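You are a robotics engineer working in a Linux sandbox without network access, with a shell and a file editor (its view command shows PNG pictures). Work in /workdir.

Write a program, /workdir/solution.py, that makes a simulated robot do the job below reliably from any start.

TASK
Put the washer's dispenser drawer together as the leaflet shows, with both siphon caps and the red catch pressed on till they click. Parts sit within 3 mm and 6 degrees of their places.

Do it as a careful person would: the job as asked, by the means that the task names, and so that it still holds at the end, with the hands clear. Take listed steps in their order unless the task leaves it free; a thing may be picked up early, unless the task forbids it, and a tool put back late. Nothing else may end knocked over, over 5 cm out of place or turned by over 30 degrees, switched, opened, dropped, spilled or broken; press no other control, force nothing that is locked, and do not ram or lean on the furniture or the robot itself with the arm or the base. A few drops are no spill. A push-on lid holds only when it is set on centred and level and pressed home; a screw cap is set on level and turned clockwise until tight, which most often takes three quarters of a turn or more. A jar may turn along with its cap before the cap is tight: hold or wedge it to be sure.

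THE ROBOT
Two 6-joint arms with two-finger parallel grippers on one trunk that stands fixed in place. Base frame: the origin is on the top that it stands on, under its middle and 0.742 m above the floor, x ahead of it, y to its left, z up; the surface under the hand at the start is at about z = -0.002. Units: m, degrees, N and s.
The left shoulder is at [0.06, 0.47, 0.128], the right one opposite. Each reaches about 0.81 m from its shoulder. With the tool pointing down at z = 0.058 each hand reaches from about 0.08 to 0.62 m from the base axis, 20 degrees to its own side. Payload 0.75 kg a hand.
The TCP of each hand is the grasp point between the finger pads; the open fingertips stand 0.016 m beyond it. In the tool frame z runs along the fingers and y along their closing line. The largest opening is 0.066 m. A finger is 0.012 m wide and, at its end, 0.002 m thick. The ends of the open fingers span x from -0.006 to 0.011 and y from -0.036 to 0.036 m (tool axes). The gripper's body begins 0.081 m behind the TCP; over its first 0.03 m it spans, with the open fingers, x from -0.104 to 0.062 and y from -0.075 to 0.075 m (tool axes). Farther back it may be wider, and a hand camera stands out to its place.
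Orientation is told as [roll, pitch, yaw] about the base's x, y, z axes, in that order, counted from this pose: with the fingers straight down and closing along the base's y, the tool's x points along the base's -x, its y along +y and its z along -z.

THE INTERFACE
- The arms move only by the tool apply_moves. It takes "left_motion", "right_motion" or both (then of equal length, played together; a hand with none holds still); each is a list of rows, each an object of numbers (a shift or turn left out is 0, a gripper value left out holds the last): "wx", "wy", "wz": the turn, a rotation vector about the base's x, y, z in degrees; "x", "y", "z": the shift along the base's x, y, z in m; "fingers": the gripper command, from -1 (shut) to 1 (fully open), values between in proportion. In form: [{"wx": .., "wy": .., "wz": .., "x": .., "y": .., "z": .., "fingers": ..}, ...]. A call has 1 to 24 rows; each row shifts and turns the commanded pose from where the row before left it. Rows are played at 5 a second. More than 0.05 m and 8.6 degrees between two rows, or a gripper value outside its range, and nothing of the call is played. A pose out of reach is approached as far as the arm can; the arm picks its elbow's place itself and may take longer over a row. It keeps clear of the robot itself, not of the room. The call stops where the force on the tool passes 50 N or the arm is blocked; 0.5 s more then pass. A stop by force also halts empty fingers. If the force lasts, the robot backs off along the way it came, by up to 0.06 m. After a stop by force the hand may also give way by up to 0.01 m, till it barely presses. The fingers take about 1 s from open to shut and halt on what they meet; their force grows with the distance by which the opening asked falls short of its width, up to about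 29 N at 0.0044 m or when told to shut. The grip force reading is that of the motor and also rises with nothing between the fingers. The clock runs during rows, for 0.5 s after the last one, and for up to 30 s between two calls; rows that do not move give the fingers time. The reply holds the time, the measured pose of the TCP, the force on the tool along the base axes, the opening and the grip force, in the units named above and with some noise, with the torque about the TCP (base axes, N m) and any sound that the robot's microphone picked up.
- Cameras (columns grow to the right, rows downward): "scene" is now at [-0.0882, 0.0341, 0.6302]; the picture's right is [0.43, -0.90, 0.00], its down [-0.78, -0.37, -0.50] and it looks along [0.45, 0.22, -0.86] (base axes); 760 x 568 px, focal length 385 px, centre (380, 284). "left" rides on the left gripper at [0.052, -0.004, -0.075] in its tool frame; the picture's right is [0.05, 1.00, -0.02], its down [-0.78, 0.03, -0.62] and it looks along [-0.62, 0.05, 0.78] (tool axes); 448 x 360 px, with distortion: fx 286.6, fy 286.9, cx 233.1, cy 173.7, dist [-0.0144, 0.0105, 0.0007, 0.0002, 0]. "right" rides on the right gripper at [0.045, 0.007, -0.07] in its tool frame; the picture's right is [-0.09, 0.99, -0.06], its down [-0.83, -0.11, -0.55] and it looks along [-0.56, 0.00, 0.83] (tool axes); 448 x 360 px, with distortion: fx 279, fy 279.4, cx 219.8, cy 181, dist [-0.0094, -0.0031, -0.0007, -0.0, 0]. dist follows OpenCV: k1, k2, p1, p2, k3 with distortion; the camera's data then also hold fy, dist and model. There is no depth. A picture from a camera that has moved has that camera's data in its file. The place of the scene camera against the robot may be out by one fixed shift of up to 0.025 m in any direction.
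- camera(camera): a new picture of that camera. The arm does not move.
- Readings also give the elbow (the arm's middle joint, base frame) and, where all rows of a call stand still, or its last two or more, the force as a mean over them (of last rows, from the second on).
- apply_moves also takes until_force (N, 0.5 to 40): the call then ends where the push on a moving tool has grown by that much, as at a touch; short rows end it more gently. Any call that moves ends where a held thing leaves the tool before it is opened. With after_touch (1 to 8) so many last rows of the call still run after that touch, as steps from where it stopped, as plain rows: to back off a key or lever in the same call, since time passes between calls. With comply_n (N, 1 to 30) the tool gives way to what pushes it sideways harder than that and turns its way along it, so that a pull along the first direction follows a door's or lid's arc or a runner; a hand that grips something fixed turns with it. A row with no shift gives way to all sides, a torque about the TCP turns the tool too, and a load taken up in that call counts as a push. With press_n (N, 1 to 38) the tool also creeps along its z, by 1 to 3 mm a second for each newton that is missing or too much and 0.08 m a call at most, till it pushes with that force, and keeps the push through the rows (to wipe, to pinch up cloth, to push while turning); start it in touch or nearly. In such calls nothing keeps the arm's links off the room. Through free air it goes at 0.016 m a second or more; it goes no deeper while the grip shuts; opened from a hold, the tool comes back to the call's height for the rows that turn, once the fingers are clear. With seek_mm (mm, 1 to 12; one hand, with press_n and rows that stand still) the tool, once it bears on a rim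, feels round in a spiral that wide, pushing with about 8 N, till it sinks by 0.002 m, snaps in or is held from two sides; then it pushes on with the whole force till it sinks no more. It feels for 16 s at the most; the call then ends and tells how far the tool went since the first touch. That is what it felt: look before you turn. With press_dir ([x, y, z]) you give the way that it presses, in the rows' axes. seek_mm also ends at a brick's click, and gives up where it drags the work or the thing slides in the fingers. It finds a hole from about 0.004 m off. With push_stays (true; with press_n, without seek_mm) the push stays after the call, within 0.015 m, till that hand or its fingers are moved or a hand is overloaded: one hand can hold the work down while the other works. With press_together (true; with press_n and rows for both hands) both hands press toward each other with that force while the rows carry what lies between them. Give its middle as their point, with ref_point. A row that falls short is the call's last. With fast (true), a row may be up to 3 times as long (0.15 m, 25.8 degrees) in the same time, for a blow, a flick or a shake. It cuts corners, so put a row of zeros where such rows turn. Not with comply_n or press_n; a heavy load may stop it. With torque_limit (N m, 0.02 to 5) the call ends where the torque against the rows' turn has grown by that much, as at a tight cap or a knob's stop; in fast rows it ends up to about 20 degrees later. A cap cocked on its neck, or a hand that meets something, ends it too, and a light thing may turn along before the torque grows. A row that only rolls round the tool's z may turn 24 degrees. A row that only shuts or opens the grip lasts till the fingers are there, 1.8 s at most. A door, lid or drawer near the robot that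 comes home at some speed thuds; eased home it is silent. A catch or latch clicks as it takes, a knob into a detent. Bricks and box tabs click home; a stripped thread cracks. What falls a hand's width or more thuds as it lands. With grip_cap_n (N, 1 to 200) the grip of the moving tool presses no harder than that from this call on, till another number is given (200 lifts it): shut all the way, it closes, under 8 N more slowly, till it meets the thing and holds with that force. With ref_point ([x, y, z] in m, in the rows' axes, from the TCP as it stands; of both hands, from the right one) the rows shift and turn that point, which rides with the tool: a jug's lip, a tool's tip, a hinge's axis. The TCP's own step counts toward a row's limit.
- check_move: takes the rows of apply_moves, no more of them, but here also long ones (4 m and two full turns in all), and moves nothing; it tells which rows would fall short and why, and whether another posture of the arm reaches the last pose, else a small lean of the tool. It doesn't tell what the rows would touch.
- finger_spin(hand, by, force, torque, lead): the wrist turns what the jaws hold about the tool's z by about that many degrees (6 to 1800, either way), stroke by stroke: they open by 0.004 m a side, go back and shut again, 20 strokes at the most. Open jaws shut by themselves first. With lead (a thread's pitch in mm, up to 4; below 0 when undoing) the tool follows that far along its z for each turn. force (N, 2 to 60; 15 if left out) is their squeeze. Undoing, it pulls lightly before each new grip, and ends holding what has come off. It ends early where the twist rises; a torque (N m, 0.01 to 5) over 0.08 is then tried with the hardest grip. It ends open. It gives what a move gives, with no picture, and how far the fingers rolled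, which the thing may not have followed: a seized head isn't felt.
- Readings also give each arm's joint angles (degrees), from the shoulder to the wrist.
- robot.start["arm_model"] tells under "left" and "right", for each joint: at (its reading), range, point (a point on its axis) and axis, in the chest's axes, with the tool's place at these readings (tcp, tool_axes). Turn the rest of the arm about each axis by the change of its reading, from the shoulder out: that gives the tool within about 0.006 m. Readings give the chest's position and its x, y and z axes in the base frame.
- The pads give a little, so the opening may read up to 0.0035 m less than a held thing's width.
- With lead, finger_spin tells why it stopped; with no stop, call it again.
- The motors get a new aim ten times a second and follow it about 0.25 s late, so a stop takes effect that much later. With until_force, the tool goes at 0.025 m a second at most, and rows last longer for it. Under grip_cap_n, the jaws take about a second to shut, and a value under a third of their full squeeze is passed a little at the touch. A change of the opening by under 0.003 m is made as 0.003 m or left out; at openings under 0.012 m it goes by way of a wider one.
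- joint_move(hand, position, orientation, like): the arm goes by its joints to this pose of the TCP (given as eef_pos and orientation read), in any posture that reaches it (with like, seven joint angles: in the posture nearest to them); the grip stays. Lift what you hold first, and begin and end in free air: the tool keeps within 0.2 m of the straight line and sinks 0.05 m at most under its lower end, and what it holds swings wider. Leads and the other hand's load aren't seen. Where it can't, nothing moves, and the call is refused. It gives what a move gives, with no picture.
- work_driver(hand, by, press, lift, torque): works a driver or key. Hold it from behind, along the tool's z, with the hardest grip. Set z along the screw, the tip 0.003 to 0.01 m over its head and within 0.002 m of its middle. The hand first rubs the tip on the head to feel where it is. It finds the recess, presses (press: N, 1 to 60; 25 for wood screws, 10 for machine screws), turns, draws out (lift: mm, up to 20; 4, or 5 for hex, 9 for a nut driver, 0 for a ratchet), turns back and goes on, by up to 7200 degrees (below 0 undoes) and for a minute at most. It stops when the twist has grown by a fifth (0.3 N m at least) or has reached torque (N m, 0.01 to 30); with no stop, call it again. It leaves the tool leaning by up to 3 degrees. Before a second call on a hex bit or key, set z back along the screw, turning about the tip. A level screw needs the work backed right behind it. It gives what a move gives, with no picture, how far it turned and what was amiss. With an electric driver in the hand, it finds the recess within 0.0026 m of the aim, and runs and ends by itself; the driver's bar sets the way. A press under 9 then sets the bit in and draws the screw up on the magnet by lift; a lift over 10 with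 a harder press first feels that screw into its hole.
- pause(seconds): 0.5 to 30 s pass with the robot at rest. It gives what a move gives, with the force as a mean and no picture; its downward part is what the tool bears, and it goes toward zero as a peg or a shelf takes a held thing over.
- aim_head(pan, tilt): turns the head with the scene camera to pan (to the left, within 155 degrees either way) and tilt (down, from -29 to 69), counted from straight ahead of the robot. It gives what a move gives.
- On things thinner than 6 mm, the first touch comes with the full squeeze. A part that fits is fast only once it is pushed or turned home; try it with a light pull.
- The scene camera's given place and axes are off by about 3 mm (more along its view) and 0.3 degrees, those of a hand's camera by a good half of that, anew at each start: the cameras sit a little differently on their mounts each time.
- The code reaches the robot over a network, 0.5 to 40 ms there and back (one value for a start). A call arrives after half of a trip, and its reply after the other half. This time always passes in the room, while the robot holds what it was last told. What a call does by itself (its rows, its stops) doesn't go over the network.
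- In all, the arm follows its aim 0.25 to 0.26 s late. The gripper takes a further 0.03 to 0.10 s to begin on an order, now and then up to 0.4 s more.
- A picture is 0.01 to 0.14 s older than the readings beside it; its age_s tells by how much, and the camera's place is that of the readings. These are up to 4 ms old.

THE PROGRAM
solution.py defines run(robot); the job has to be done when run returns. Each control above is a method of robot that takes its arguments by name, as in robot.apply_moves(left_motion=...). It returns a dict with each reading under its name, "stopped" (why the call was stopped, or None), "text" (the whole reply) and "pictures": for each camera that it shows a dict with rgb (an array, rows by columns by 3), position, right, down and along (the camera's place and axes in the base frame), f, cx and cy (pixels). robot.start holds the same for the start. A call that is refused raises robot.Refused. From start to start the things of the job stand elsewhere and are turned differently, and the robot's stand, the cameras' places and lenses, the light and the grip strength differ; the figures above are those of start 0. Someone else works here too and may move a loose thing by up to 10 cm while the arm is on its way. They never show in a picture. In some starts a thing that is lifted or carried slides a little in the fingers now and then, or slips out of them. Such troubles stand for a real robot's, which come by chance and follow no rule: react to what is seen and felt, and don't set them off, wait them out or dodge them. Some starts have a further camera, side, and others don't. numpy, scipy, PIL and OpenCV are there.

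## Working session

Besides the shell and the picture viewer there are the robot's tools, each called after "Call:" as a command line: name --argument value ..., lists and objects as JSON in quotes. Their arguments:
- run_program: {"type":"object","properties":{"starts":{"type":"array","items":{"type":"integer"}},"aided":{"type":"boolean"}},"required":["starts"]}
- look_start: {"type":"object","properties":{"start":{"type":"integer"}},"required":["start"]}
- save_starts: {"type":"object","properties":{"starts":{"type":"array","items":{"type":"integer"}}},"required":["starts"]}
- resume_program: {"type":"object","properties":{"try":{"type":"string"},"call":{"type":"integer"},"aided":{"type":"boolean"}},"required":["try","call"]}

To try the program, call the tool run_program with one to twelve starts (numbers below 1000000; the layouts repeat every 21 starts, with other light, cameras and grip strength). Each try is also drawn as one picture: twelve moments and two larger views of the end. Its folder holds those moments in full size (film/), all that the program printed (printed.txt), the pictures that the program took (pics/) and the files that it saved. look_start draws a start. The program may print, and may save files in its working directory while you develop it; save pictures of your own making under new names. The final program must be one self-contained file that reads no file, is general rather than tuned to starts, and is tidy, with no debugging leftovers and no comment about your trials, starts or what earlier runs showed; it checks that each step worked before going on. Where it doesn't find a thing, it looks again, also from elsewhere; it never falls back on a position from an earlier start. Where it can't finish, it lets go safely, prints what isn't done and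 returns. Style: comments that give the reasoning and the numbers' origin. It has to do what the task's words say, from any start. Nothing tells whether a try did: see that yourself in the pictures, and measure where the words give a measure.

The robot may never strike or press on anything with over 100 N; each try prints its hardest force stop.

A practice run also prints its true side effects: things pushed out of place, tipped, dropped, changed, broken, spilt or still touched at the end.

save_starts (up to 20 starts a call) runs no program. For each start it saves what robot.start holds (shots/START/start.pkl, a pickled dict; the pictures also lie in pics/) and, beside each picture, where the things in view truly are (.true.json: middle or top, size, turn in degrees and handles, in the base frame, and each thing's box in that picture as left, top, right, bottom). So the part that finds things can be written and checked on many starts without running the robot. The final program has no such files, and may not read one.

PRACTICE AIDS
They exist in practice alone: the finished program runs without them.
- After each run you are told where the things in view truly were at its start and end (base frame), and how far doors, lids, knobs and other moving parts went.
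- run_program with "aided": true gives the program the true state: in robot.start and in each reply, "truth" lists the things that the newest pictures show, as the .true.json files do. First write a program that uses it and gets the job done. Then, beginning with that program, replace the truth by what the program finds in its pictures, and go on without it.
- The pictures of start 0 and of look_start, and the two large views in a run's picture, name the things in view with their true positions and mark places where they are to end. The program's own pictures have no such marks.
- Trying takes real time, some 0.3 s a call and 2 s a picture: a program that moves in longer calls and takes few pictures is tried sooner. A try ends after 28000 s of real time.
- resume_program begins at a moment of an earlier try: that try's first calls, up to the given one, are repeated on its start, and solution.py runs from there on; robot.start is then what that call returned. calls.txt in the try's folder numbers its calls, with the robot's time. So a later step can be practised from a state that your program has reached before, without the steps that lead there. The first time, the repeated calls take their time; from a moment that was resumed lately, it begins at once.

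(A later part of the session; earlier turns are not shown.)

```bash
cd /workdir; ls; wc -l src/*; cat build.sh; ls runs | tail -8
```

```text
__pycache__
build.sh
exp
pics
runs
shots
solution.py
src
src_018
src_022
src_024
start0
tmp
   185 src/a_geom.py
   121 src/b_shape.py
   114 src/c_models.py
   204 src/d_picture.py
   190 src/e_arm.py
   114 src/f_view.py
   406 src/g_world.py
   137 src/h_space.py
   286 src/i_plan.py
    83 src/j_place.py
   483 src/k_task.py
  2323 total
#!/bin/bash
cd /workdir; cat src/*.py $@ > solution.py; python -m py_compile solution.py && wc -l solution.py
024_start125
024_start129
025_start126
025_start127
025_start128
025_start130
025_start132
025_start135
```

```bash
cd /workdir; cat src/g_world*.py
```

```text
# ----------------------------------------------------------------------------------------
# What is known about the room: one Kalman filter over the arms' errors and all the things
# ----------------------------------------------------------------------------------------

LEAFLET_HEIGHT = 0.27  # it is the tallest thing on the table


class Thing:
    """`pose` is None until it is found, and in the tool's frame while it has a `holder`."""

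    def __init__(self, name, model, slot):
        self.name, self.model, self.slot = name, model, slot
        self.pose = self.holder = self.on = self.last_seen = None
        self.checked = self.doubted = self.handled = False
        self.lead = 0.0  # how much better the pictures fit it this way round than the other
        self.failures = collections.Counter()  # how often each (arm, grip) has failed on it

    def in_room(self):
        return self.holder.tool() @ self.pose if self.holder else self.pose


class World:
    """The state is 18 errors of each arm, the parts' common scale, the table's height, and a
    shift and a turn of each thing. Every fitted outline corrects all of them, so the arms get
    calibrated on the very parts that they handle."""

    SCALE, TABLE = 36, 37
    # Joint offsets (degrees), base (mm, degrees) and camera (mm, degrees) before any picture.
    ARM_DOUBT = np.r_[np.array([0.8, 0.7, 0.7, 2.2, 2.2, 2.2]) * DEG, [5 * MM] * 3, [0.6 * DEG] * 3,
                      np.array([2.5, 1.5, 3.0]) * MM, [0.3 * DEG] * 3]

    def __init__(self, robot):
        self.robot = robot
        self.arms = [Arm(robot, "left"), Arm(robot, "right")]
        kinds = [("drawer", DRAWER), ("fascia", FASCIA), ("softener insert", SOFTENER_INSERT),
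                 ("bleach insert", BLEACH_INSERT), ("block", BLOCK), ("gate", GATE),
                 ("softener cap", SOFTENER_CAP), ("bleach cap", BLEACH_CAP), ("catch", CATCH)]
        self.things = [Thing(name, model, slice(38 + 6 * i, 44 + 6 * i))
                       for i, (name, model) in enumerate(kinds)]
        self.scale, self.table = 1.0, 0.0
        self.bare = np.ones(MAP_SIZE[::-1], bool)  # where nothing unknown stands
        self.used = np.zeros(MAP_SIZE[::-1], np.uint8)  # where a known thing has stood
        self.cov = np.diag(np.r_[self.ARM_DOUBT, self.ARM_DOUBT, 0.05, 8 * MM, np.zeros(6 * len(kinds))] ** 2)

    def __getitem__(self, name):
        return next(thing for thing in self.things if thing.name == name)

    def put(self, thing, T, spread, on=None, holder=None):
        """Start a thing's estimate afresh: on the table, on another thing or in a hand."""
        thing.pose, thing.on, thing.holder = T, on, holder
        follows = np.zeros((6, len(self.cov)))
        if on is not None:
            follows[:, on.slot] = lever(T[:3, 3] - on.pose[:3, 3])
            follows[:3, self.SCALE] = (T[:3, 3] - on.pose[:3, 3]) / self.scale
        elif holder is None:
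            follows[2, [self.TABLE, self.SCALE]] = 1, (T[2, 3] - self.table) / self.scale
        shared = follows @ self.cov
        self.cov[thing.slot], self.cov[:, thing.slot] = shared, shared.T
        self.cov[thing.slot, thing.slot] = shared @ follows.T + spread

    def loosen(self, thing, spread):
        """Allow for a thing having moved, together with whatever sits on it."""
        follows = np.zeros((len(self.cov), 6))
        for other in self.load_of(thing):
            follows[other.slot] = lever(other.pose[:3, 3] - thing.pose[:3, 3])
        self.cov += follows @ spread @ follows.T

    def load_of(self, thing):
        return [thing] + [rider for other in self.placed() if other.on is thing for rider in self.load_of(other)]

    def lose(self, thing):
        for other in self.load_of(thing):
            if other.pose is not None:
                other.last_seen = other.in_room()
            other.pose = other.holder = other.on = None
            other.checked = other.doubted = False

    def held_by(self, arm):
        return next((thing for thing in self.things if thing.holder is arm), None)

    def middle(self, thing):
        return apply(thing.in_room(), thing.model.shape.middle * self.scale)

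    def drift(self, arm, q, point):
        """How an arm's errors shift and turn a point that rides on its tool."""
        first, H = 18 * self.arms.index(arm), np.zeros((6, len(self.cov)))
        joints = twice(arm.base()[:3, :3]) @ arm.chain.jacobian(q + arm.errors[:6])
        H[:, first:first + 6] = lever(point - arm.tool(q)[:3, 3]) @ joints
        H[:, first + 6:first + 12] = lever(point - arm.chain.shoulder)
        return H

    def sight(self, view, T, holder):
        """A pose in the camera's frame, and how that changes with the arms' errors."""
        arm, camera, carried = view.arm, view.camera(), 0
        if holder:
            q = view.q if holder is arm else holder.q
            T = holder.tool(q) @ T
            carried = self.drift(holder, q, T[:3, 3])
        H, first = carried - self.drift(arm, view.q, T[:3, 3]), 18 * self.arms.index(arm) + 12
        H[:, first:first + 6] = -lever(T[:3, 3] - camera[:3, 3]) @ twice(arm.tool(view.q)[:3, :3])
        return inverse(camera) @ T, twice(camera[:3, :3].T) @ H

    def expect(self, view, thing):
        """Where a picture should show a thing, that pose's Jacobian, and one picture's noise."""
        guess, H = self.sight(view, thing.pose, thing.holder)
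        H[:, thing.slot] = twice(guess[:3, :3] @ thing.pose[:3, :3].T)
        H[:3, self.SCALE] = -guess[:3, 3] / self.scale
        # Edges show some tenths of a millimetre off, which falsifies small things' distance.
        shape = thing.model.shape
        error = 0.7 * MM / np.linalg.norm(shape.high - shape.low)
        ray = np.r_[guess[:3, 3], 0, 0, 0] * error
        noise = np.outer(ray, ray) + spread_of(0.15, 0.5 * error / DEG)
        if thing.holder is not view.arm:
            # What the 18 errors leave unexplained of an arm's pose.
            noise += lever(guess[:3, 3]) @ spread_of(0.3, 0.1) @ lever(guess[:3, 3]).T
        return guess, H, noise

    def correct(self, fit, guess, H, noise):
        shared = self.cov @ H.T
        gain = shared @ np.linalg.inv(np.eye(6) + fit.information @ (H @ shared + noise))
        step = gain @ (fit.pull + fit.information @ difference(fit.pose, guess))
        self.cov -= gain @ fit.information @ shared.T
        self.cov = (self.cov + self.cov.T) / 2
        for i, arm in enumerate(self.arms):
            arm.errors = arm.errors + step[18 * i:18 * i + 18]
        self.scale, self.table = self.scale + step[self.SCALE], self.table + step[self.TABLE]
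        for thing in self.things:
            if thing.pose is not None:
                thing.pose = nudged(thing.pose, step[thing.slot])

    def find_fingers(self, arm, data, width):
        """The fingertips' place in the picture shows where the camera really sits."""
        view, tips = View(arm, data, width), fingertip_model(width)
        guess, H = self.sight(view, np.eye(4), arm)
        noise = spread_of(0.4, 1.0)
        fit = search_fit(Picture(data), tips, 1.0, guess, H @ self.cov @ H.T + noise)
        if fit.support > 0.6 and fit.surprise < 25:
            self.correct(fit, guess, H, noise)

    def placed(self):
        return [thing for thing in self.things if thing.pose is not None and thing.holder is None]

    def corners(self, thing):
        return apply(thing.in_room(), thing.model.shape.corners * self.scale)

    def in_front(self, view, thing, guess):
        """The things that may hide some of this one, with their poses in the camera's frame."""
        def cone(model, T):
            middle = apply(T, model.shape.middle * self.scale)
            radius = 0.6 * np.linalg.norm(model.shape.high - model.shape.low)
            sine = radius / np.linalg.norm(middle)
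            return unit(middle), math.asin(sine) if sine < 1 else math.pi

        way, angle = cone(thing.model, guess)
        result = []
        for other in self.things:
            if other is not thing and other.pose is not None:
                T = inverse(view.camera()) @ other.in_room()
                other_way, other_angle = cone(other.model, T)
                if way @ other_way > math.cos(min(angle + other_angle, math.pi)):
                    # A held part's edges also vanish in front of a thing of its own colour.
                    blends = thing.holder is view.arm and other.model.colour == thing.model.colour
                    result.append((other.model, T, 4 if blends else 1))
        return result

    def fit(self, view, thing, looser=np.zeros((6, 6)), search=True):
        guess, H, noise = self.expect(view, thing)
        spread = H @ self.cov @ H.T + noise + H[:, thing.slot] @ looser @ H[:, thing.slot].T
        fit = (search_fit if search else Fit)(view.picture, thing.model, self.scale, guess, spread,
                                              self.in_front(view, thing, guess))
        fit.good = fit.support > 0.5 and fit.evidence > 25 and fit.surprise < 25
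        return fit

    def refit(self, view, thing, fit):
        """A clearly better fit, if the thing has shifted on its ground or between the pads."""
        before = thing.pose
        if thing.holder:
            # It can slide down and pivot about the line between the pads.
            down, about = -thing.holder.tool()[2, :3], lever(before[:3, 3] - PAD)
            play = about @ spread_of((2.5, 0.3, 2.5), (1, 5, 1)) @ about.T
            starts = [(0.003 * slide + 0.002 * abs(pivot),
                       pose(turn_y(pivot * DEG), PAD + slide * MM * down) @ shifted(before, -PAD))
                      for slide in (0, 4, 8) for pivot in (0, -10, 10, -20, 20, -32, 32)]
        else:
            level = thing.on is None and not (thing.model is FASCIA and before[2, 2] < 0.9)
            play = spread_of((4, 4, 0.7), (0.7, 0.7, 6)) if level else spread_of(3, 4)
            starts = [(0, before)]
        best = (fit.support + 0.08 if fit.good else 0.6, before, fit)
        for handicap, thing.pose in starts:
            trial = self.fit(view, thing, play, search=not handicap)
            if trial.good and trial.support - handicap > best[0]:
                best = (trial.support - handicap, thing.pose, trial)
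        thing.pose = best[1]
        if best[2] is not fit:
            self.loosen(thing, play)
        return best[2]

    def track(self, view, thing):
        """Use what a picture shows of a known thing."""
        guess = self.expect(view, thing)[0]
        expected = Outline(view.picture, thing.model, self.scale, guess, self.in_front(view, thing, guess))
        # Edge-on in front of the drawer, the fascia is white on white and only misleads.
        if expected.weight.sum() < 40 or thing.model is FASCIA and thing.on and abs(inverse(guess)[1, 3]) < 0.04:
            return
        fit = self.fit(view, thing)
        if expected.share > 0.25 and not (fit.good and fit.support > 0.85):
            fit = self.refit(view, thing, fit)
        if fit.good:
            self.correct(fit, *self.expect(view, thing))
            view.fits[thing] = fit
            if thing.model.two_ended and thing.on is None and thing.holder is None and thing.lead < 3:
                self.weigh_ends(view, thing)
        elif expected.share > 0.3 and not thing.holder:
            view.missed.add(thing)
            thing.doubted |= view.within(expected, "table") > 0.4

    def lies_flat(self, fascia):
        return abs(fascia.pose[2, 1]) > 0.99 and self.middle(fascia)[2] < self.table + 0.018

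    def weigh_ends(self, view, thing):
        """Compare a thing with itself turned end for end, or a fallen fascia also with itself
        turned over, and turn it if that fits better."""
        T, model, floor = thing.pose, thing.model, self.table
        turned = [T[:3, :3] @ turn_y(math.pi) if model is CATCH else REVERSED @ T[:3, :3]]
        if model is FASCIA and self.lies_flat(thing):
            over = turn_z(heading(T[:3, 0])) @ model.rests[2 if T[2, 1] < 0 else 1]
            turned += [over, REVERSED @ over]
        elif model is FASCIA and T[2, 2] < 0.9:
            turned = [T[:3, :3] @ turn(math.pi * axis) for axis in np.eye(3)]
            floor = self.corners(thing)[:, 2].min()
        rivals = [model.resting(rotation, self.middle(thing), floor, self.scale) for rotation in turned]
        looser = spread_of((4, 4, 0), (0, 0, 2))
        if model is CATCH:
            fit, rival = view.fits[thing], rivals[0]
            ours, theirs = (self.slot_shows(view, fit.pose @ inverse(T) @ U) for U in (T, rival))
            thing.lead += (ours - theirs) * ramp(fit.share, 0.75, 0.9)
        else:
            trials = []
            for thing.pose in rivals + [T]:
                fit = self.fit(view, thing, looser)
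                stripe = self.stripe_shows(view, fit.pose) if model is FASCIA else 0
                trials.append((4 * fit.support + stripe, fit.share, thing.pose))
            ours, share, _ = trials.pop()
            theirs, their_share, rival = max(trials, key=lambda trial: trial[0])
            thing.lead += (ours - theirs) * ramp(min(share, their_share), 0.4, 0.8)
        if thing.lead < -0.2:
            thing.lead *= -1
            self.put(thing, rival, looser + spread_of(0.3, 0.3))
            fit = self.fit(view, thing)
            if fit.good:
                self.correct(fit, *self.expect(view, thing))

    def stripe_shows(self, view, T):
        """Positive if the fascia, at T in the camera's frame, shows the blue stripe across its
        face, negative if it should but doesn't."""
        face = np.array([[(x, -8.4, z) for x in range(-60, 61, 4)] for z in (34, 39, 40.2, 41.4, 46)])
        uv = view.picture.project(apply(T, face * MM * self.scale))
        uv = uv[:, view.picture.shows(uv).all(0)]
        if uv.shape[1] < 8:
            return 0.0
        blueness = np.median(np.log(pixels_at(np.float32(view.picture.rgb), uv) + 5) @ [-1, 0, 1], axis=1)
        contrast = blueness[1:4].max() - blueness[::4].mean()  # 0.1 to 0.3 on the stripe
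        return ramp(T[:3, 1] @ unit(T[:3, 3]), 0.25, 0.6) * np.clip(contrast / 0.04 - 1, -1, 1)

    def slot_shows(self, view, T):
        """Positive if the catch, at T in the camera's frame, shows a slot in its foot, else negative.

        Across a slot the brightness dips; the grooves of the other end run that way and make no dip.
        """
        facing = T[:3, 2] @ unit(T[:3, 3])
        face = np.array([[(x, y, 0) for x in range(-5, 6)] for y in range(-7, 8)]) * MM * self.scale
        uv = view.picture.project(apply(T, face))
        if facing < 0.25 or not view.picture.shows(uv).all():
            return 0.0
        profile = np.log(pixels_at(np.float32(view.picture.rgb[..., 0]), uv).mean(1) + 5)
        banks = np.minimum(np.maximum.accumulate(profile), np.maximum.accumulate(profile[::-1])[::-1])
        pixels = np.linalg.norm(uv[0, 5] - uv[-1, 5])
        dip = (banks - profile).max() / (0.005 * pixels)  # blur makes it shallower from afar
        return 1.5 * ramp(pixels, 6, 20) * ramp(facing, 0.3, 0.7) * min(dip - 1, 1)

    def find(self, thing, views):
        """Look for a thing on the table in these pictures."""
        model, best = thing.model, (1.35, None, None, None)
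        self.lose(thing)
        known = [self.corners(other) for other in self.placed()]
        for rank, rest in enumerate(model.rests):
            # A hollow part's plain sides fit its outline as well as its open top does, so the
            # way that it stands best gets a head start.
            handicap = 0.2 * bool(rank)
            for view in views if best[0] < 1.85 - handicap else ():
                taken = sum(map(view.covered, known), np.zeros_like(view.picture.hidden))
                taken = cv2.dilate(taken, np.ones((7, 7))) > 0
                for score, T in view.guesses(model, rest, self.scale, self.table, taken):
                    if score + 1.05 - handicap > best[0]:
                        self.put(thing, T, spread_of((6, 6, 0.3), (0.3, 0.3, 10)))
                        fit = self.fit(view, thing, search=False)
                        merit = score + fit.support + 0.1 * math.log2(0.01 + fit.evidence / 100) - handicap
                        # White sides mirror the table's green, which a long, clear outline outweighs.
                        green = 0.3 + 0.4 * ramp(fit.support, 0.6, 0.8) * ramp(fit.evidence, 100, 200)
                        if fit.good and merit > best[0] and view.within(fit.outline, "table") < green:
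                            best = (merit, view, T, fit)
        _, first, T, fit = best
        thing.pose, thing.lead = None, 0.0
        if first is not None:
            self.put(thing, T, spread_of((50, 50, 0.3), (0.3, 0.3, 30)))
            self.correct(fit, *self.expect(first, thing))
            for view in sorted(views, key=lambda v: (v.arm is not first.arm, np.abs(v.q - first.q).sum())):
                self.track(view, thing)

    def find_fallen(self, thing, view):
        """A flat part may lean on something or lie on the drawer. Try random poses round the
        one that it fell from, and round the patches of its colour."""
        model, drawer, chance = thing.model, self["drawer"], np.random.default_rng(0)
        centre, starts, best = model.shape.middle * self.scale, [thing.last_seen] * 4, (0.68,)
        taken, uncovered = view.covered(self.corners(drawer)) > 0, self.fit(view, drawer).evidence
        for rest in model.rests[1:]:
            starts += [T for _, T in view.guesses(model, rest, self.scale, self.table, taken)[:2]]
        for start in starts * 100:
            rotation = turn_z(heading(start[:3, 0]) + chance.normal(0, 10 * DEG)) \
                @ turn_y(chance.laplace(0, 10 * DEG)) @ turn_x(chance.uniform(-120, 120) * DEG)
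            place = apply(start, centre) + chance.normal(0, 0.02, 3)
            T = model.resting(rotation, place, self.table + max(chance.uniform(-0.06, 0.06), 0), self.scale)
            about = lever(-rotation @ centre)
            spread = about @ spread_of((20, 20, 10), 10) @ about.T
            self.put(thing, T, spread)
            fit = self.fit(view, thing)
            if fit.good and fit.share > 0.7 and fit.support > best[0] and view.within(fit.outline, model.colour) > 0.7:
                # The drawer's own edges can pass for it, so those that it would hide count against it.
                thing.pose = view.camera() @ fit.pose
                merit = fit.support * (1 - 0.5 * max(uncovered - self.fit(view, drawer).evidence, 0) / fit.evidence)
                if merit > best[0] and self.corners(thing)[:, 2].min() > self.table - 8 * MM:
                    best = (merit, thing.pose, spread, fit)
        thing.pose = None
        if best[1:]:
            self.put(thing, best[1], best[2])
            self.correct(best[3], *self.expect(view, thing))

    def reconsider(self, view, thing, T):
        """Move a thing's estimate to T on its ground, unless this picture clearly speaks against that."""
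        before, support = thing.pose, self.fit(view, thing).support
        for U in (T, before):
            self.put(thing, U, spread_of(1, 1), on=thing.on)
            fit = self.fit(view, thing)
            if fit.good and fit.support > support - 0.05:
                self.correct(fit, *self.expect(view, thing))
                view.fits[thing] = fit
                return

    def find_on(self, thing, ground, places, spread, views):
        """Look for a thing at some likely poses on another one."""
        best = (0, None)
        for T in places:
            self.put(thing, ground.pose @ T, spread, on=ground)
            fits = [self.fit(view, thing, search=False) for view in views]
            merit = sum(fit.evidence * (fit.support - 0.5) for fit, view in zip(fits, views)
                        if fit.good and view.within(fit.outline, thing.model.colour) > 0.3)
            best = max(best, (merit, T), key=lambda option: option[0])
        thing.pose = None
        if best[0] > 10:
            self.put(thing, ground.pose @ best[1], spread, on=ground)
            for view in views:
                self.track(view, thing)

    def note_bare(self, view):
        self.bare |= view.from_above(view.colours["table"], self.table) > 0.5

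    def unknown_heights(self):
        """Where no table was seen, something as tall as the leaflet may stand. Beside the parts
        it is taken to lean back as that does; farther off it is given a wider berth."""
        def depth(mask):
            return cv2.distanceTransform(np.uint8(mask), cv2.DIST_L2, 5) * CELL

        for thing in self.placed():
            cv2.fillConvexPoly(self.used, cv2.convexHull(cells_of(self.corners(thing))), 1)
        away = depth(self.used == 0)
        known = self.bare | (away < 12 * MM) | (MAP_XY[..., 0] < 0.2)  # nearer than that stands the robot
        unknown = cv2.morphologyEx(np.uint8(~known), cv2.MORPH_OPEN, np.ones((15, 15)))
        _, patches, boxes, _ = cv2.connectedComponentsWithStats(unknown)
        large = boxes[:, cv2.CC_STAT_AREA] * CELL ** 2 > 0.06 ** 2
        unknown = ndimage.binary_fill_holes((unknown > 0) & large[patches])
        return np.clip(2.5 * (depth(unknown) - depth(~unknown) + np.clip(away - 0.17, 0, 0.09)), 0, LEAFLET_HEIGHT)

    def picture(self, arm):
        return self.robot.camera(camera=arm.hand)["pictures"][arm.hand]

    def look(self, arm, without=None):
        view = View(arm, self.picture(arm), arm.width)
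        for other in self.arms:
            for solid in hand_solids(other.width) if other is not arm else ():
                corners = apply(inverse(view.camera()) @ other.tool(), solid)
                if corners[:, 2].min() > 0.03:
                    view.picture.hide(corners, 3)
        # Let the joint offsets drift a little, so that they fit best where the arm now works.
        joints = np.arange(6) + 18 * self.arms.index(arm)
        self.cov[joints, joints] += (0.02 * DEG) ** 2
        for thing in sorted(self.things, key=lambda thing: thing.holder is not arm):
            if thing.holder and thing is not without:
                # Only the other hand's camera can tell a small pivot from a slide.
                down, about = np.r_[thing.holder.tool()[2, :3] * 1.2 * MM, 0, 0, 0], lever(thing.pose[:3, 3] - PAD)
                slack = spread_of(0.1, 0.15) if thing.holder is arm else spread_of((1, 0.2, 1), (0.3, 2, 0.3))
                self.loosen(thing, np.outer(down, down) + about @ slack @ about.T)
            if thing.pose is not None and thing is not without:
                self.track(view, thing)
        return view
```

```bash
cd /workdir; cat src/c_models*.py
```

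```text
# ----------------------------------------------------------------------------------------
# The parts. Measures are millimetres at nominal size, read off the parts' edges in close
# pictures. Each frame has its origin in the middle of the part's foot and z up when fitted.
# ----------------------------------------------------------------------------------------

# Weights on red, green and blue that make a part of that colour brighter than its ground.
PAINTS = {
    "white": [(0.55, -0.1, 0.55), (0.8, -1.6, 0.8)],
    "orange": [(1.0, -0.45, -0.35), (0.7, 0.0, -0.9)],
    "blue": [(-0.55, -0.25, 1.0), (-0.9, 0.0, 0.6)],
    "wood": [(1.0, -0.45, -0.35)],
    "grey": [(0.8, -1.6, 0.8), (-0.55, -0.4, -0.15), (0.1, 0.35, 0.55), (-0.9, 0.0, 0.9)],
    "black": [(-0.2, -0.7, -0.2)],
}


class Model:
    """`lit` is how much the edges of top faces count against the outline, `faint` how much all
    other edges do; `fold` is the symmetry about z."""

    def __init__(self, solids, spacing, colour, lit, fold=1, rests=(np.eye(3),), two_ended=False, faint=0.15):
        self.shape = Shape(solids, spacing)
        self.colour, self.paints, self.lit, self.faint = colour, np.float32(PAINTS[colour]), lit, faint
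        self.twins = [pose(turn_z(2 * math.pi * k / fold)) for k in range(fold)]
        self.rests, self.two_ended = list(rests), two_ended or fold == 1

    def alike(self, A, B, shift, angle):
        """Whether two poses of the part differ by less than that, symmetry aside."""
        apart = np.linalg.norm(apply(A, self.shape.middle) - apply(B, self.shape.middle))
        turned = A[:3, :3].T @ B[:3, :3]
        if len(self.twins) > 4:
            return apart < shift and turned[2, 2] > math.cos(angle)
        return apart < shift and max(np.trace(turned @ twin[:3, :3]) for twin in self.twins) > 1 + 2 * math.cos(angle)

    def resting(self, rotation, place, floor, scale):
        """The pose with this rotation that has its middle over `place` and touches the floor."""
        low = (self.shape.corners @ rotation[2]).min() * scale
        middle = rotation @ self.shape.middle * scale
        return pose(rotation, [place[0] - middle[0], place[1] - middle[1], floor - low])


def drawer_model():
    bays = [((-61, 4), (-83.5, 90.5)), ((7, 61), (-83.5, 0.5)),
            ((7, 61), (3.5, 57.5)), ((7, 61), (60.5, 90.5))]
    tray = [block(64, (-86.5, 93.5), (0, 36), bevel=(1.3, 0))]
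    tray += [block(x, y, (4, 36)) for x, y in bays]
    front = block(64, (-86.5, -83.5), (36, 56))
    plate = block(37.8, (-93.5, -90.5), (8, 50), 4, 1)
    neck = block(30, (-90.5, -86.5), (8, 46))
    post = block((20.9, 47.1), (67.5, 83.5), (4, 30), 7.8)
    tongue = block((25.3, 42.7), (71.6, 79.4), (30, 41), 3.7, 2, (0, 1))
    ribs = [block(x, y, (4, 36)) for x in ((-61, -57), (0, 4))
            for y in ((17.9, 20.5), (26.5, 29.1))]
    return Model([tray] + [[part] for part in [front, plate, neck, post, tongue] + ribs],
                 5, "white", 0.7)


def insert_model(half_length, colour, fold):
    cup = [block(26.2, half_length, (0, 46), 6, 2, (2.5, 0)), block(23, half_length - 3.2, (3, 46), 3)]
    return Model([cup, [rod(4.9, (3, 36), (0, 1.8))]], 4, colour, 0.6, fold,
                 [np.eye(3), turn_x(90 * DEG), turn_y(90 * DEG), turn_x(180 * DEG)])


def cap_model(colour):
    # Lying, a cap leans by 4 degrees, because its head is thicker than its tube.
    return Model([[rod(9, (0, 42)), rod(6, (0, 30))], [rod(12, (42, 54), (0, 1.5))]],
                 3, colour, 0.15, 24, [turn_y(86 * DEG), np.eye(3), turn_x(180 * DEG)], True)


DRAWER = drawer_model()
SOFTENER_INSERT, BLEACH_INSERT = insert_model(41.2, "blue", 2), insert_model(26.2, "orange", 4)
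SOFTENER_CAP, BLEACH_CAP = cap_model("blue"), cap_model("orange")
CATCH = Model([[block(14, 9, (0, 22), 8.9, 2, (0, 1)), block(9.6, 5, (0, 12), 4.5)]],
              2, "orange", 0.15, 2, [turn_x(90 * DEG), np.eye(3), turn_x(180 * DEG)], True)
GATE = Model([[np.vstack([block(29.2, 1.35, (0, 3))[:4], block(32, 1.35, (3.3, 32.2))])],
              [block(14, 3.85, (32.2, 51.7), 1.5)]],
             2, "grey", 0, 2, [turn_x(87 * DEG), np.eye(3)], faint=0.4)
BLOCK = Model([[block(45, 25, (0, 5))], [block(45, (2.5, 14), (5, 19.5))],
               [block(45, (-14, -2.5), (5, 19.5))]], 4, "wood", 0.3, 2)
FASCIA = Model([[block(75, (-8.4, 5.6), (0, 69), 3, 2, (1, 2))],
                [block(40, (-13.4, -8.4), (16, 24), 1.5, 0)],
                [block((30.7, 44), (5.6, 12.8), (0, 45))], [block((-44, -30.7), (5.6, 12.8), (0, 45))],
                [block(44, (5.6, 12.8), (45, 50.5))]],
               3, "white", 0.4, 1, [np.eye(3), turn_x(-90 * DEG), turn_x(95 * DEG)], faint=0.5)
# Two edges lie in shadow right beside a bright one, which they would be mistaken for: the
# underside of the gate's tab and, seen edge-on, the front of the fascia's handle.
GATE.shape.length[(GATE.shape.normals[..., 2].min(1) < -0.9) & (GATE.shape.points[:, 2] > 30 * MM)] *= 0.1
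FASCIA.shape.length[FASCIA.shape.points[:, 1] < -13 * MM] *= 0.01

# A finger in the tool's frame with the jaws shut: a wedge that thins towards its tip.
FINGER_END = np.array([(x, y, 16.5) for x in (-0.5, 9.5) for y in (0, 1.6)] + [
    (-19.4, 5.2, -35.5), (19.5, 5.2, -35.5), (-14, 18.7, -21.5), (16.9, 18.7, -21.5)]) * MM
FINGER_ROOT = np.vstack([block((-14, 17), (4, 19), (-62, -21.5)),
                         block((-19, 20), (5, 45), (-62, -50))]) * MM
# The finger rail, the big camera on the -x side, and the gripper's motor up to the wrist.
HAND_BODY = [block(16, 75, (-100, -72)) * MM, block((-100, -50), 28, (-135, -96)) * MM,
             block((-60, 35), 35, (-230, -95)) * MM]
PAD = np.array([4.5, 0, 12]) * MM  # the middle of what the fingertips pinch


def finger_solids(width, parts=(FINGER_END, FINGER_ROOT)):
    return [(part + [0, width / 2, 0]) * [1, side, 1] for side in (1, -1) for part in parts]


def hand_solids(width):
    return finger_solids(width) + HAND_BODY


def fingertip_model(width):
    model = Model([[part / MM] for part in finger_solids(width, [FINGER_END])], 2, "black", 0.1)
    model.shape.length *= np.where(model.shape.points[:, 2] > -8 * MM, 1, 0.05)
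    return model
```

```bash
cd /workdir; cat src/k_task*.py
```

```text
# ----------------------------------------------------------------------------------------
# The job
# ----------------------------------------------------------------------------------------

# Points of the table whose pictures together cover what each hand reaches.
SURVEY = {"left": [(0.33, 0.5), (0.36, 0.3), (0.38, 0.1), (0.18, 0.08), (0.1, 0.26)],
          "right": [(0.35, -0.42), (0.3, -0.28), (0.38, -0.08), (0.25, 0.1), (0.12, -0.17)]}
FARTHER = [(0.2, -0.33), (0.05, -0.12), (0.05, 0.14), (0.2, 0.35), (0.2, 0.62), (0.42, -0.4)]


class Job:
    def __init__(self, robot):
        self.world = World(robot)
        self.parked = set()
        self.onlooker = None    # the arm that has come up beside the other one to watch
        self.done = []          # the steps that are finished
        self.sought = set()     # things that a whole search hasn't found
        self.carry = None       # how the part in hand is held, and where it goes
        self.home = None        # where the drawer stood when it was found
        self.snaps = 0          # how many snaps had been heard when the part was picked up
        self.presses = 0        # how often the fingertips have pressed it since
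        self.jammed = False     # whether it needs another grip to go in
        self.alarms = 0         # how often a thing has seemed to be gone since one was last let go

    # Moving about

    def clear_for(self, arm):
        for other in self.world.arms:
            if other is not arm:
                self.park(other)

    def go(self, arm, T):
        self.clear_for(arm)
        self.travel(arm, T)

    def park(self, arm):
        if self.onlooker not in (None, arm):  # it came last and may stand in the way, so it goes first
            self.park(self.onlooker)
        if arm not in self.parked:
            self.travel(arm, pose(FINGERS_DOWN, arm.chain.shoulder + [0.22, 0.04 * (arm.hand == "right"), 0.12]))
            self.parked.add(arm)
        self.onlooker = None

    def space_for(self, arm):
        world, space = self.world, Space(self.world)
        for other in world.arms:
            if other is not arm and other not in self.parked:
                space.add_arm(other, [world.corners(thing) for thing in world.things if thing.holder is other])
        return space

    def travel(self, arm, T):
        """Rise clear, cross over, and come down on T."""
        self.parked.discard(arm)
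        space, points, load = self.space_for(arm), hand_points(arm, arm.width), self.world.held_by(arm)
        if load:
            points = np.vstack([points, apply(load.pose, load.model.shape.points * self.world.scale)])

        def clear_over(U):
            for _ in range(8):
                higher = shifted(U, 0.015 * UP)
                if space.gap(apply(U, points), 16 * MM) > 22 * MM or arm.strain(arm.joints_for(higher)) == math.inf:
                    break
                U = higher
            return U

        start, end = clear_over(arm.tool()), clear_over(T)
        if arm.joints_for(end) is None:
            raise Trouble("a pose is out of reach")
        if start[2, 3] > arm.tool()[2, 3]:
            arm.move(start)
        path = route(arm, arm.joints_for(end), space, points, 0.025 if load else 0.035)
        try:
            arm.follow(path)
        except Trouble as trouble:
            if "left the tool" not in str(trouble):  # something unseen is there
                arm.barred += [arm.q, path[-1], arm.joints_for(T)]
            raise
        if end is not T:
            arm.move(T)

    # Finding things

    def view_of(self, target, distance, tilts=(20, 10, 0, -10), arms=None, dislike=lambda way: 0):
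        """Take a picture of a point. `dislike` is a cost on the direction that it is seen from."""
        world, space = self.world, Space(self.world)
        options = [(cost + dislike(-(arm.tool(q) @ arm.mount())[:3, 2]) + (arm in self.parked)
                    + 3 * bool(world.held_by(arm)), arm, q)
                   for arm in arms or world.arms for cost, q in viewpoints(arm, space, target, distance, tilts)]
        for _, arm, q in sorted(options, key=lambda option: option[0])[:6]:
            self.clear_for(arm)
            if arm.reaches(arm.tool(q)):
                self.go(arm, arm.tool(q))
                if arm.width < 0.06 and not world.held_by(arm):
                    arm.fingers(OPEN)
                return world.look(arm)
        return None

    def post_onlooker(self, holder):
        """Bring the other hand's camera to where it sees a held part along the line between the
        pads, about which it may have swivelled; if it can, from across the drawer."""
        arm = next(other for other in self.world.arms if other is not holder)
        space, options = self.space_for(arm), []
        target = self.world.middle(self.world.held_by(holder)) - 0.03 * UP
        abreast, across = np.cross(holder.tool()[:3, 1], UP), unit(self.world.middle(self.world["drawer"]) - target)
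        room = Space(self.world)
        for distance in (0.26, 0.32, 0.38, 0.45):
            for cost, q in viewpoints(arm, space, target, distance, (-20, -10, -30, -40)):
                way = -(arm.tool(q) @ arm.mount())[:3, 2]
                if room.gap(target + np.outer(np.linspace(0.1, distance, 20), way), 30 * MM) > 0.04:
                    options.append((cost + 25 * distance + 16 * (way @ abreast) ** 2 - 2 * way @ across, q))
        for _, q in sorted(options, key=lambda option: option[0])[:6]:
            if arm.reaches(arm.tool(q)):
                self.onlooker = arm
                self.travel(arm, arm.tool(q))
                arm.fingers(OPEN)
                return arm
        return None

    def survey(self):
        world, views = self.world, []
        for arm in world.arms:
            for place in SURVEY[arm.hand]:
                view = self.view_of(np.r_[place, 0], 0.38, arms=[arm])
                if view and not any(earlier.arm is arm for earlier in views):
                    for width in (0.02, 0.04, OPEN):
                        arm.fingers(width)
                        world.find_fingers(arm, world.picture(arm), arm.width)
                views += [view] * bool(view)
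        for thing in world.things:
            self.identify(thing, views)
        world.bare[:] = False
        for view in views:
            world.note_bare(view)
        return True

    def identify(self, thing, views):
        """Look for a thing in these pictures: at its seat, on its stand, or on the table."""
        world = self.world
        for step in STEPS:
            if step.name == thing.name and thing.handled and world[step.ground].pose is not None:
                seats = [pose(None, step.seat * world.scale + rise * MM * UP) for rise in (0, 5)]
                world.find_on(thing, world[step.ground], seats, spread_of((1.5, 1.5, 3), 3), views)
        if thing.pose is None and thing.model is GATE and world["block"].pose is not None:
            # It stands in the block's slot or on the ledge beside that.
            places = [pose(None, np.array([x, y, 5]) * MM * world.scale)
                      for x in (-10, 0, 10) for y in (-17, 0, 17)]
            world.find_on(thing, world["block"], places, spread_of((4, 4, 0.5), 3), views)
        if thing.pose is None:
            world.find(thing, views)
        if thing.pose is None and thing.model is FASCIA and thing.handled and thing in self.sought:
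            world.find_fallen(thing, views[-1])

    def locate(self, thing):
        """Make sure of a thing's place and of which way round it is; search if it isn't there."""
        if thing.pose is not None and (thing.checked or self.inspect(thing)):
            return True
        places = [np.r_[place, 0] for place in FARTHER + SURVEY["left"] + SURVEY["right"]]
        if thing.last_seen is not None:
            near = np.r_[thing.last_seen[:2, 3], 0]
            places = [near] + sorted(places, key=lambda place: np.linalg.norm(place - near))
        # A second search looks from nearer and lower down.
        distance, tilts = (0.27, (0, 15, -10, 30)) if thing in self.sought else (0.33, (20, 35, 5, -10))
        for place in places:
            view = self.view_of(place, distance, tilts)
            if view:
                self.world.note_bare(view)
                self.identify(thing, [view])
                if thing.pose is not None and self.inspect(thing):
                    return True
        return False

    def take_stock(self, step):
        """Know where everything is, since the rest has to be steered round as well."""
        world = self.world
        for thing in world.things:
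            if thing.holder and thing.holder.width < 0.3 * self.carry.grip.width:
                world.lose(thing)
            fitted = next((other for other in self.done if other.name == thing.name), None)
            needed = thing.name in ("drawer", step.name)
            if fitted and thing.pose is None:
                world.put(thing, self.seat_of(fitted), spread_of(1, 1), on=world[fitted.ground])
            if fitted or thing.holder or thing in self.sought and not needed:
                continue
            if needed or thing.doubted or thing.pose is None:
                thing.checked &= not thing.doubted
                if self.locate(thing):
                    thing.doubted = False
                    self.sought.discard(thing)
                elif thing in self.sought:
                    raise Impossible("the %s can't be found" % thing.name)
                else:
                    self.sought.add(thing)
                    raise Trouble("the %s hasn't been found yet" % thing.name)
        if self.home is None or not DRAWER.alike(self.home, world["drawer"].pose, 0.05, 30 * DEG):
            self.home = world["drawer"].pose

    def inspect(self, thing):
        """Close pictures from different sides, till they agree with the estimate and tell its ends."""
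        world, shape, ways = self.world, thing.model.shape, []
        distance = 0.12 + 0.6 * np.linalg.norm(shape.high - shape.low)
        seats = [step for step in STEPS if step.name == thing.name and thing.on is world[step.ground]]
        for _ in range(4):
            in_doubt = thing.model.two_ended and thing.on is None and thing.lead < 1
            # The catch's ends differ in their faces, the fascia's sides likewise.
            telling = thing.pose[:3, 2 if thing.model is CATCH else 1] * (in_doubt or bool(seats))

            def dislike(way):
                return sum(4 * max(way @ other, 0) ** 4 for other in ways) - 6 * min(abs(way @ telling), 0.7)

            view = self.view_of(world.middle(thing), distance, (15, 0, 30, -15), dislike=dislike)
            if view is None or thing.pose is None:
                break
            ways.append(-view.camera()[:3, 2])
            for step in seats:
                world.reconsider(view, thing, self.seat_of(step))
            thing.checked |= thing in view.fits and view.fits[thing].support > 0.65
            if thing.checked and (thing.lead >= 1 or not in_doubt):
                break
        if not thing.checked:
            world.lose(thing)
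        return thing.checked

    def confirm(self, thing, *views):
        """If these pictures take in the thing's place, one has to show it or what sits on it. After
        three false alarms the views are taken to be at fault, and the closer inspections are trusted."""
        shown = any(other in view.fits for view in views for other in self.world.load_of(thing))
        if not shown and any(thing in view.missed for view in views) and self.alarms < 3:
            thing.doubted, self.alarms = True, self.alarms + 1
            raise Trouble("the %s isn't where it was" % thing.name)

    # Handling them

    def seat_of(self, step):
        return self.world[step.ground].pose @ pose(None, step.seat * self.world.scale)

    def at_seat(self, step, mm, degrees):
        thing = self.world[step.name]
        return thing.on is self.world[step.ground] \
            and thing.model.alike(thing.pose, self.seat_of(step), mm * MM, degrees * DEG)

    def snapped(self):
        return sum(arm.snaps for arm in self.world.arms) > self.snaps

    def choose(self, step):
        """The next carry whose ends the robot agrees to reach."""
        world, thing, seat = self.world, self.world[step.name], self.seat_of(step)
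        planner = Planner(world, step)
        for _ in range(10):
            if thing.holder:
                carry = planner.plan(seat, self.carry.grip.as_held(thing.pose), not self.jammed) \
                    or planner.plan(seat, self.carry.grip) or planner.plan_set_down(self.carry.grip)
            else:
                carry = planner.plan(seat)
            if carry is None:
                break
            ends = [] if carry.goal is None else [carry.goal if carry.is_stop else seat @ carry.goal]
            ends += [] if thing.holder else [thing.pose @ carry.twin]
            self.clear_for(carry.arm)
            if all(carry.arm.reaches(T @ carry.grip.tool(world.scale)) for T in ends):
                return carry
        for other in world.placed():  # what seems to be in the way may have been moved
            other.doubted |= np.linalg.norm(world.middle(other) - world.middle(thing)) < 0.15
        raise Trouble("no grip takes the %s to its place" % step.name)

    def grasp(self, thing, carry):
        """Close the jaws on a thing, looking at it twice on the way in."""
        world, arm, planned = self.world, carry.arm, thing.pose
        opening = carry.grip.opening(world.scale, PICK_SPARE)

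        def aim(back):
            if not thing.model.alike(thing.pose, planned, 12 * MM, 12 * DEG):
                raise Trouble("the %s lies otherwise than planned" % thing.name)
            return thing.pose @ carry.twin @ carry.grip.tool(world.scale, back)

        thing.failures[arm, carry.grip] += 1  # until it has worked
        self.go(arm, aim(0.045))
        arm.fingers(opening)
        self.confirm(thing, world.look(arm))
        arm.move(aim(0.025))
        self.confirm(thing, world.look(arm))
        for back in (0.016, 0.008, 0.003, 0):
            arm.move(aim(back), free=back > 0)
        if isinstance(carry.grip, Scoop):
            arm.move(next(raising(world, carry.grip, thing.pose))[1], 0.005, free=False)
        arm.fingers(0)
        width = carry.grip.width * world.scale
        if not max(width - 4.5 * MM, 0.3 * width) < arm.width < width + 2.5 * MM:
            arm.fingers(opening)
            arm.move(aim(0.04), free=False)
            thing.doubted, thing.lead = True, 0
            raise Trouble("the grip on the %s missed" % thing.name)
        thing.failures[arm, carry.grip] -= 1

    def pick(self, thing, carry):
        world, arm = self.world, carry.arm
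        self.grasp(thing, carry)
        # The jaws centre the part and square it to themselves; the other errors stay.
        wanted, pinched = inverse(carry.grip.tool(world.scale)), pose(None, carry.grip.point * world.scale)
        off = difference(inverse(arm.tool()) @ thing.pose @ carry.twin @ pinched, wanted @ pinched)
        held = nudged(pose(None, PAD), off * [1, 0, 1, 0, 1, 0]) @ shifted(wanted, -PAD)
        about = lever(held[:3, 3] - PAD)
        world.put(thing, held, about @ spread_of((1.2, 0.7, 1.2), (1.5, 2.5, 1.5)) @ about.T, holder=arm)
        thing.handled, self.jammed = True, False
        self.snaps, self.presses = sum(each.snaps for each in world.arms), 0
        arm.move(shifted(arm.tool(), 0.035 * UP), 0.008, free=False)
        world.look(arm)

    def release(self, carry, way=UP):
        arm, self.alarms = carry.arm, 0
        arm.push(arm.tool(), 0)  # a tool that still pushed would lunge when it lets go
        arm.fingers(carry.grip.opening(self.world.scale, DROP_SPARE))
        arm.move(shifted(arm.tool(), 0.03 * way), 0.008, free=False)
        self.world.look(arm)

    def slide_drawer(self, carry):
        world, drawer, arm = self.world, self.world["drawer"], carry.arm
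        self.grasp(drawer, carry)
        before = arm.tool()
        try:
            arm.move(carry.goal @ inverse(drawer.pose) @ before, 0.004, free=False)
        finally:
            for thing in world.load_of(drawer):
                thing.pose = arm.tool() @ inverse(before) @ thing.pose
            world.loosen(drawer, spread_of(3, (1, 1, 3)))
            drawer.checked = False
            self.release(carry)

    def stand_up(self, thing, carry):
        world, arm = self.world, carry.arm
        self.grasp(thing, carry)
        parts, tools = zip(*raising(world, carry.grip, thing.pose))
        world.put(thing, inverse(tools[0]) @ parts[0], spread_of((2, 0.7, 2), 2), holder=arm)
        self.jammed = True  # by so little of its edge, it isn't to be taken to its seat
        # Its foot would catch on the table, so it is turned 15 mm above that.
        for T in tools:
            arm.move(shifted(T, 0.015 * UP), 0.006, free=False)
        self.set_down(thing, carry._replace(goal=parts[-1]))

    def set_down(self, thing, carry):
        world = self.world
        descent = Descent(world, thing, lambda: carry.goal, 0)
        self.go(carry.arm, descent.aim(0.025))
        world.look(carry.arm)
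        carry.arm.move(descent.aim(6 * MM))
        if not descent.sink():
            world.bare &= np.linalg.norm(MAP_XY - world.middle(thing)[:2], axis=2) > 0.03
            raise Trouble("something is in the way under the %s" % thing.name)
        world.put(thing, carry.arm.tool() @ thing.pose, spread_of((3, 3, 1), (1.5, 1.5, 4)))
        # Straight up, a finger between the fascia's guides would hook the bridge.
        self.release(carry, -carry.arm.tool()[:3, 2] if thing.model is FASCIA else UP)

    def insert(self, step, carry):
        world, thing, arm, drawer = self.world, self.world[step.name], carry.arm, self.world["drawer"]
        descent = Descent(world, thing, lambda: self.seat_of(step) @ carry.goal, step.mouth * world.scale)
        self.go(arm, descent.aim(descent.mouth + 0.025))
        if step.watched:
            descent.onlooker = self.post_onlooker(arm)
        # Where the pictures err by more than the play, a millimetre to one side finds the way in.
        for offset in [(0, 0)] * 3 + [(0, 0.8), (0, -0.8), (1, 0), (-1, 0), (0, 1.6), (0, -1.6)]:
            descent.offset = np.r_[offset, 0] * MM + step.sidles
            self.confirm(drawer, *descent.look())
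            if np.linalg.norm(difference(inverse(thing.pose), carry.grip.tool(world.scale))[3:]) > 15 * DEG:
                raise Trouble("the %s has swivelled in the fingers" % step.name)
            arm.move(descent.aim(descent.mouth + 0.011))
            self.confirm(drawer, *descent.look())
            descent.centre(step.play)
            if step.sidles.any():
                arrived = descent.feel_in(-2 * step.sidles) and descent.sink(guided=True)
            else:
                arrived = descent.sink() or self.snapped()
            world.loosen(drawer, spread_of((1, 1, 0), (0, 0, 0.5)))
            if arrived:
                break
            arm.move(shifted(arm.tool(), (descent.mouth + 0.02 - descent.miss()[2]) * UP), 0.008, free=False)
        else:
            self.jammed = True
            raise Trouble("the %s doesn't go in" % step.name)
        if step.clicks and not self.snapped():
            bear_down(arm, 15)  # with more, the part would slide between the pads
        world.put(thing, arm.tool() @ thing.pose, spread_of((1.5, 1.5, 2.5), 2), on=world[step.ground])
        self.release(carry)
        if descent.onlooker:
            world.look(descent.onlooker)

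    def press(self, step):
        """Push a part home with the shut fingertips."""
        world, thing = self.world, self.world[step.name]
        planner, options = Planner(world, step), []

        def aim(rotation, tip, rise):
            top = apply(thing.pose, [0, 0, thing.model.shape.high[2] * world.scale])
            return pose(rotation, top + rise * UP - rotation @ tip)

        for arm, yaw, (lean, cost) in itertools.product(world.arms, range(0, 360, 15), FROM_ABOVE):
            way = turn_z(yaw * DEG) @ FINGERS_DOWN @ turn_y(lean * DEG), np.array([4.5 - 5 * np.sign(lean), 0, 16.5]) * MM
            cost += planner.cost(arm, [aim(*way, 0), aim(*way, 0.025)], 0) + 2 * (arm in self.parked)
            if cost < math.inf:
                options.append((cost + 0.3 * np.abs(arm.joints_for(aim(*way, 0)) - arm.q).max(), arm, way))
        self.presses += 1
        if not options:
            raise Trouble("no hand gets at the %s" % step.name)
        _, arm, way = min(options, key=lambda option: option[0])
        self.go(arm, aim(*way, 0.025))
        self.confirm(world["drawer"], world.look(arm))
        arm.fingers(0)
        for rise in (12, 7, 3, 0):
            arm.move(aim(*way, rise * MM), free=rise > 0)
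        bear_down(arm, 40)  # push fits take up to 28 N, and friction hides some
        arm.move(aim(*way, 0.025), free=False)
        arm.fingers(0.05)
        world.loosen(thing, spread_of((0.5, 0.5, 3), 1))
        world.look(arm)

    def advance(self, step):
        """Do the next thing that this step needs. True once there is nothing left to do."""
        world, thing = self.world, self.world[step.name]
        if step.clicks and thing.on is world[step.ground] and self.snapped():
            return True
        # One view tells a part's place to about 2 mm and 4 degrees, whereas a part that has caught
        # on a rim stands at least 10 mm high. Push fits stand up to 4 mm high till they are pressed.
        unpressed = step.clicks and self.presses < 2
        leeway = (9, 12) if unpressed else (4.5, 10)
        thing.doubted |= thing.on is world[step.ground] and not self.at_seat(step, *leeway)
        self.take_stock(step)
        if self.at_seat(step, *leeway):
            if unpressed:
                self.press(step)
            return not unpressed
        slide = None if thing.holder else plan_slide(world, step, self.seat_of(step), self.home)
        if slide:
            self.slide_drawer(slide)
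            return False
        self.carry = self.choose(step)
        if self.carry.goal is None:
            self.stand_up(thing, self.carry)
            return False
        if not thing.holder:
            self.pick(thing, self.carry)
        if self.carry.is_stop:
            self.set_down(thing, self.carry)
        else:
            self.insert(step, self.carry)
        return False

    def finish(self):
        """Put down whatever is still in a hand, and take both hands away."""
        for step in STEPS:
            thing = self.world[step.name]
            if thing.holder and thing.holder.width > 0.3 * self.carry.grip.width:
                carry = Planner(self.world, step).plan_set_down(self.carry.grip)
                if carry:
                    self.set_down(thing, carry)
        for arm in self.world.arms:
            self.park(arm)
        return True


def persist(action, tries):
    """Repeat an action until it reports that it is finished."""
    for _ in range(tries):
        try:
            if action():
                return
        except Trouble as trouble:
            print("Trying again:", trouble)
    raise Impossible("%d tries weren't enough" % tries)


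def run(robot):
    job = Job(robot)
    try:
        persist(job.survey, 3)
        for step in STEPS:
            persist(functools.partial(job.advance, step), 16)
            job.done.append(step)
    except Impossible as reason:
        print("Not fitted (%s): %s" % (reason, ", ".join(step.name for step in STEPS if step not in job.done)))
    try:
        persist(job.finish, 3)
    except Impossible:
        print("The hands couldn't be taken clear.")
```

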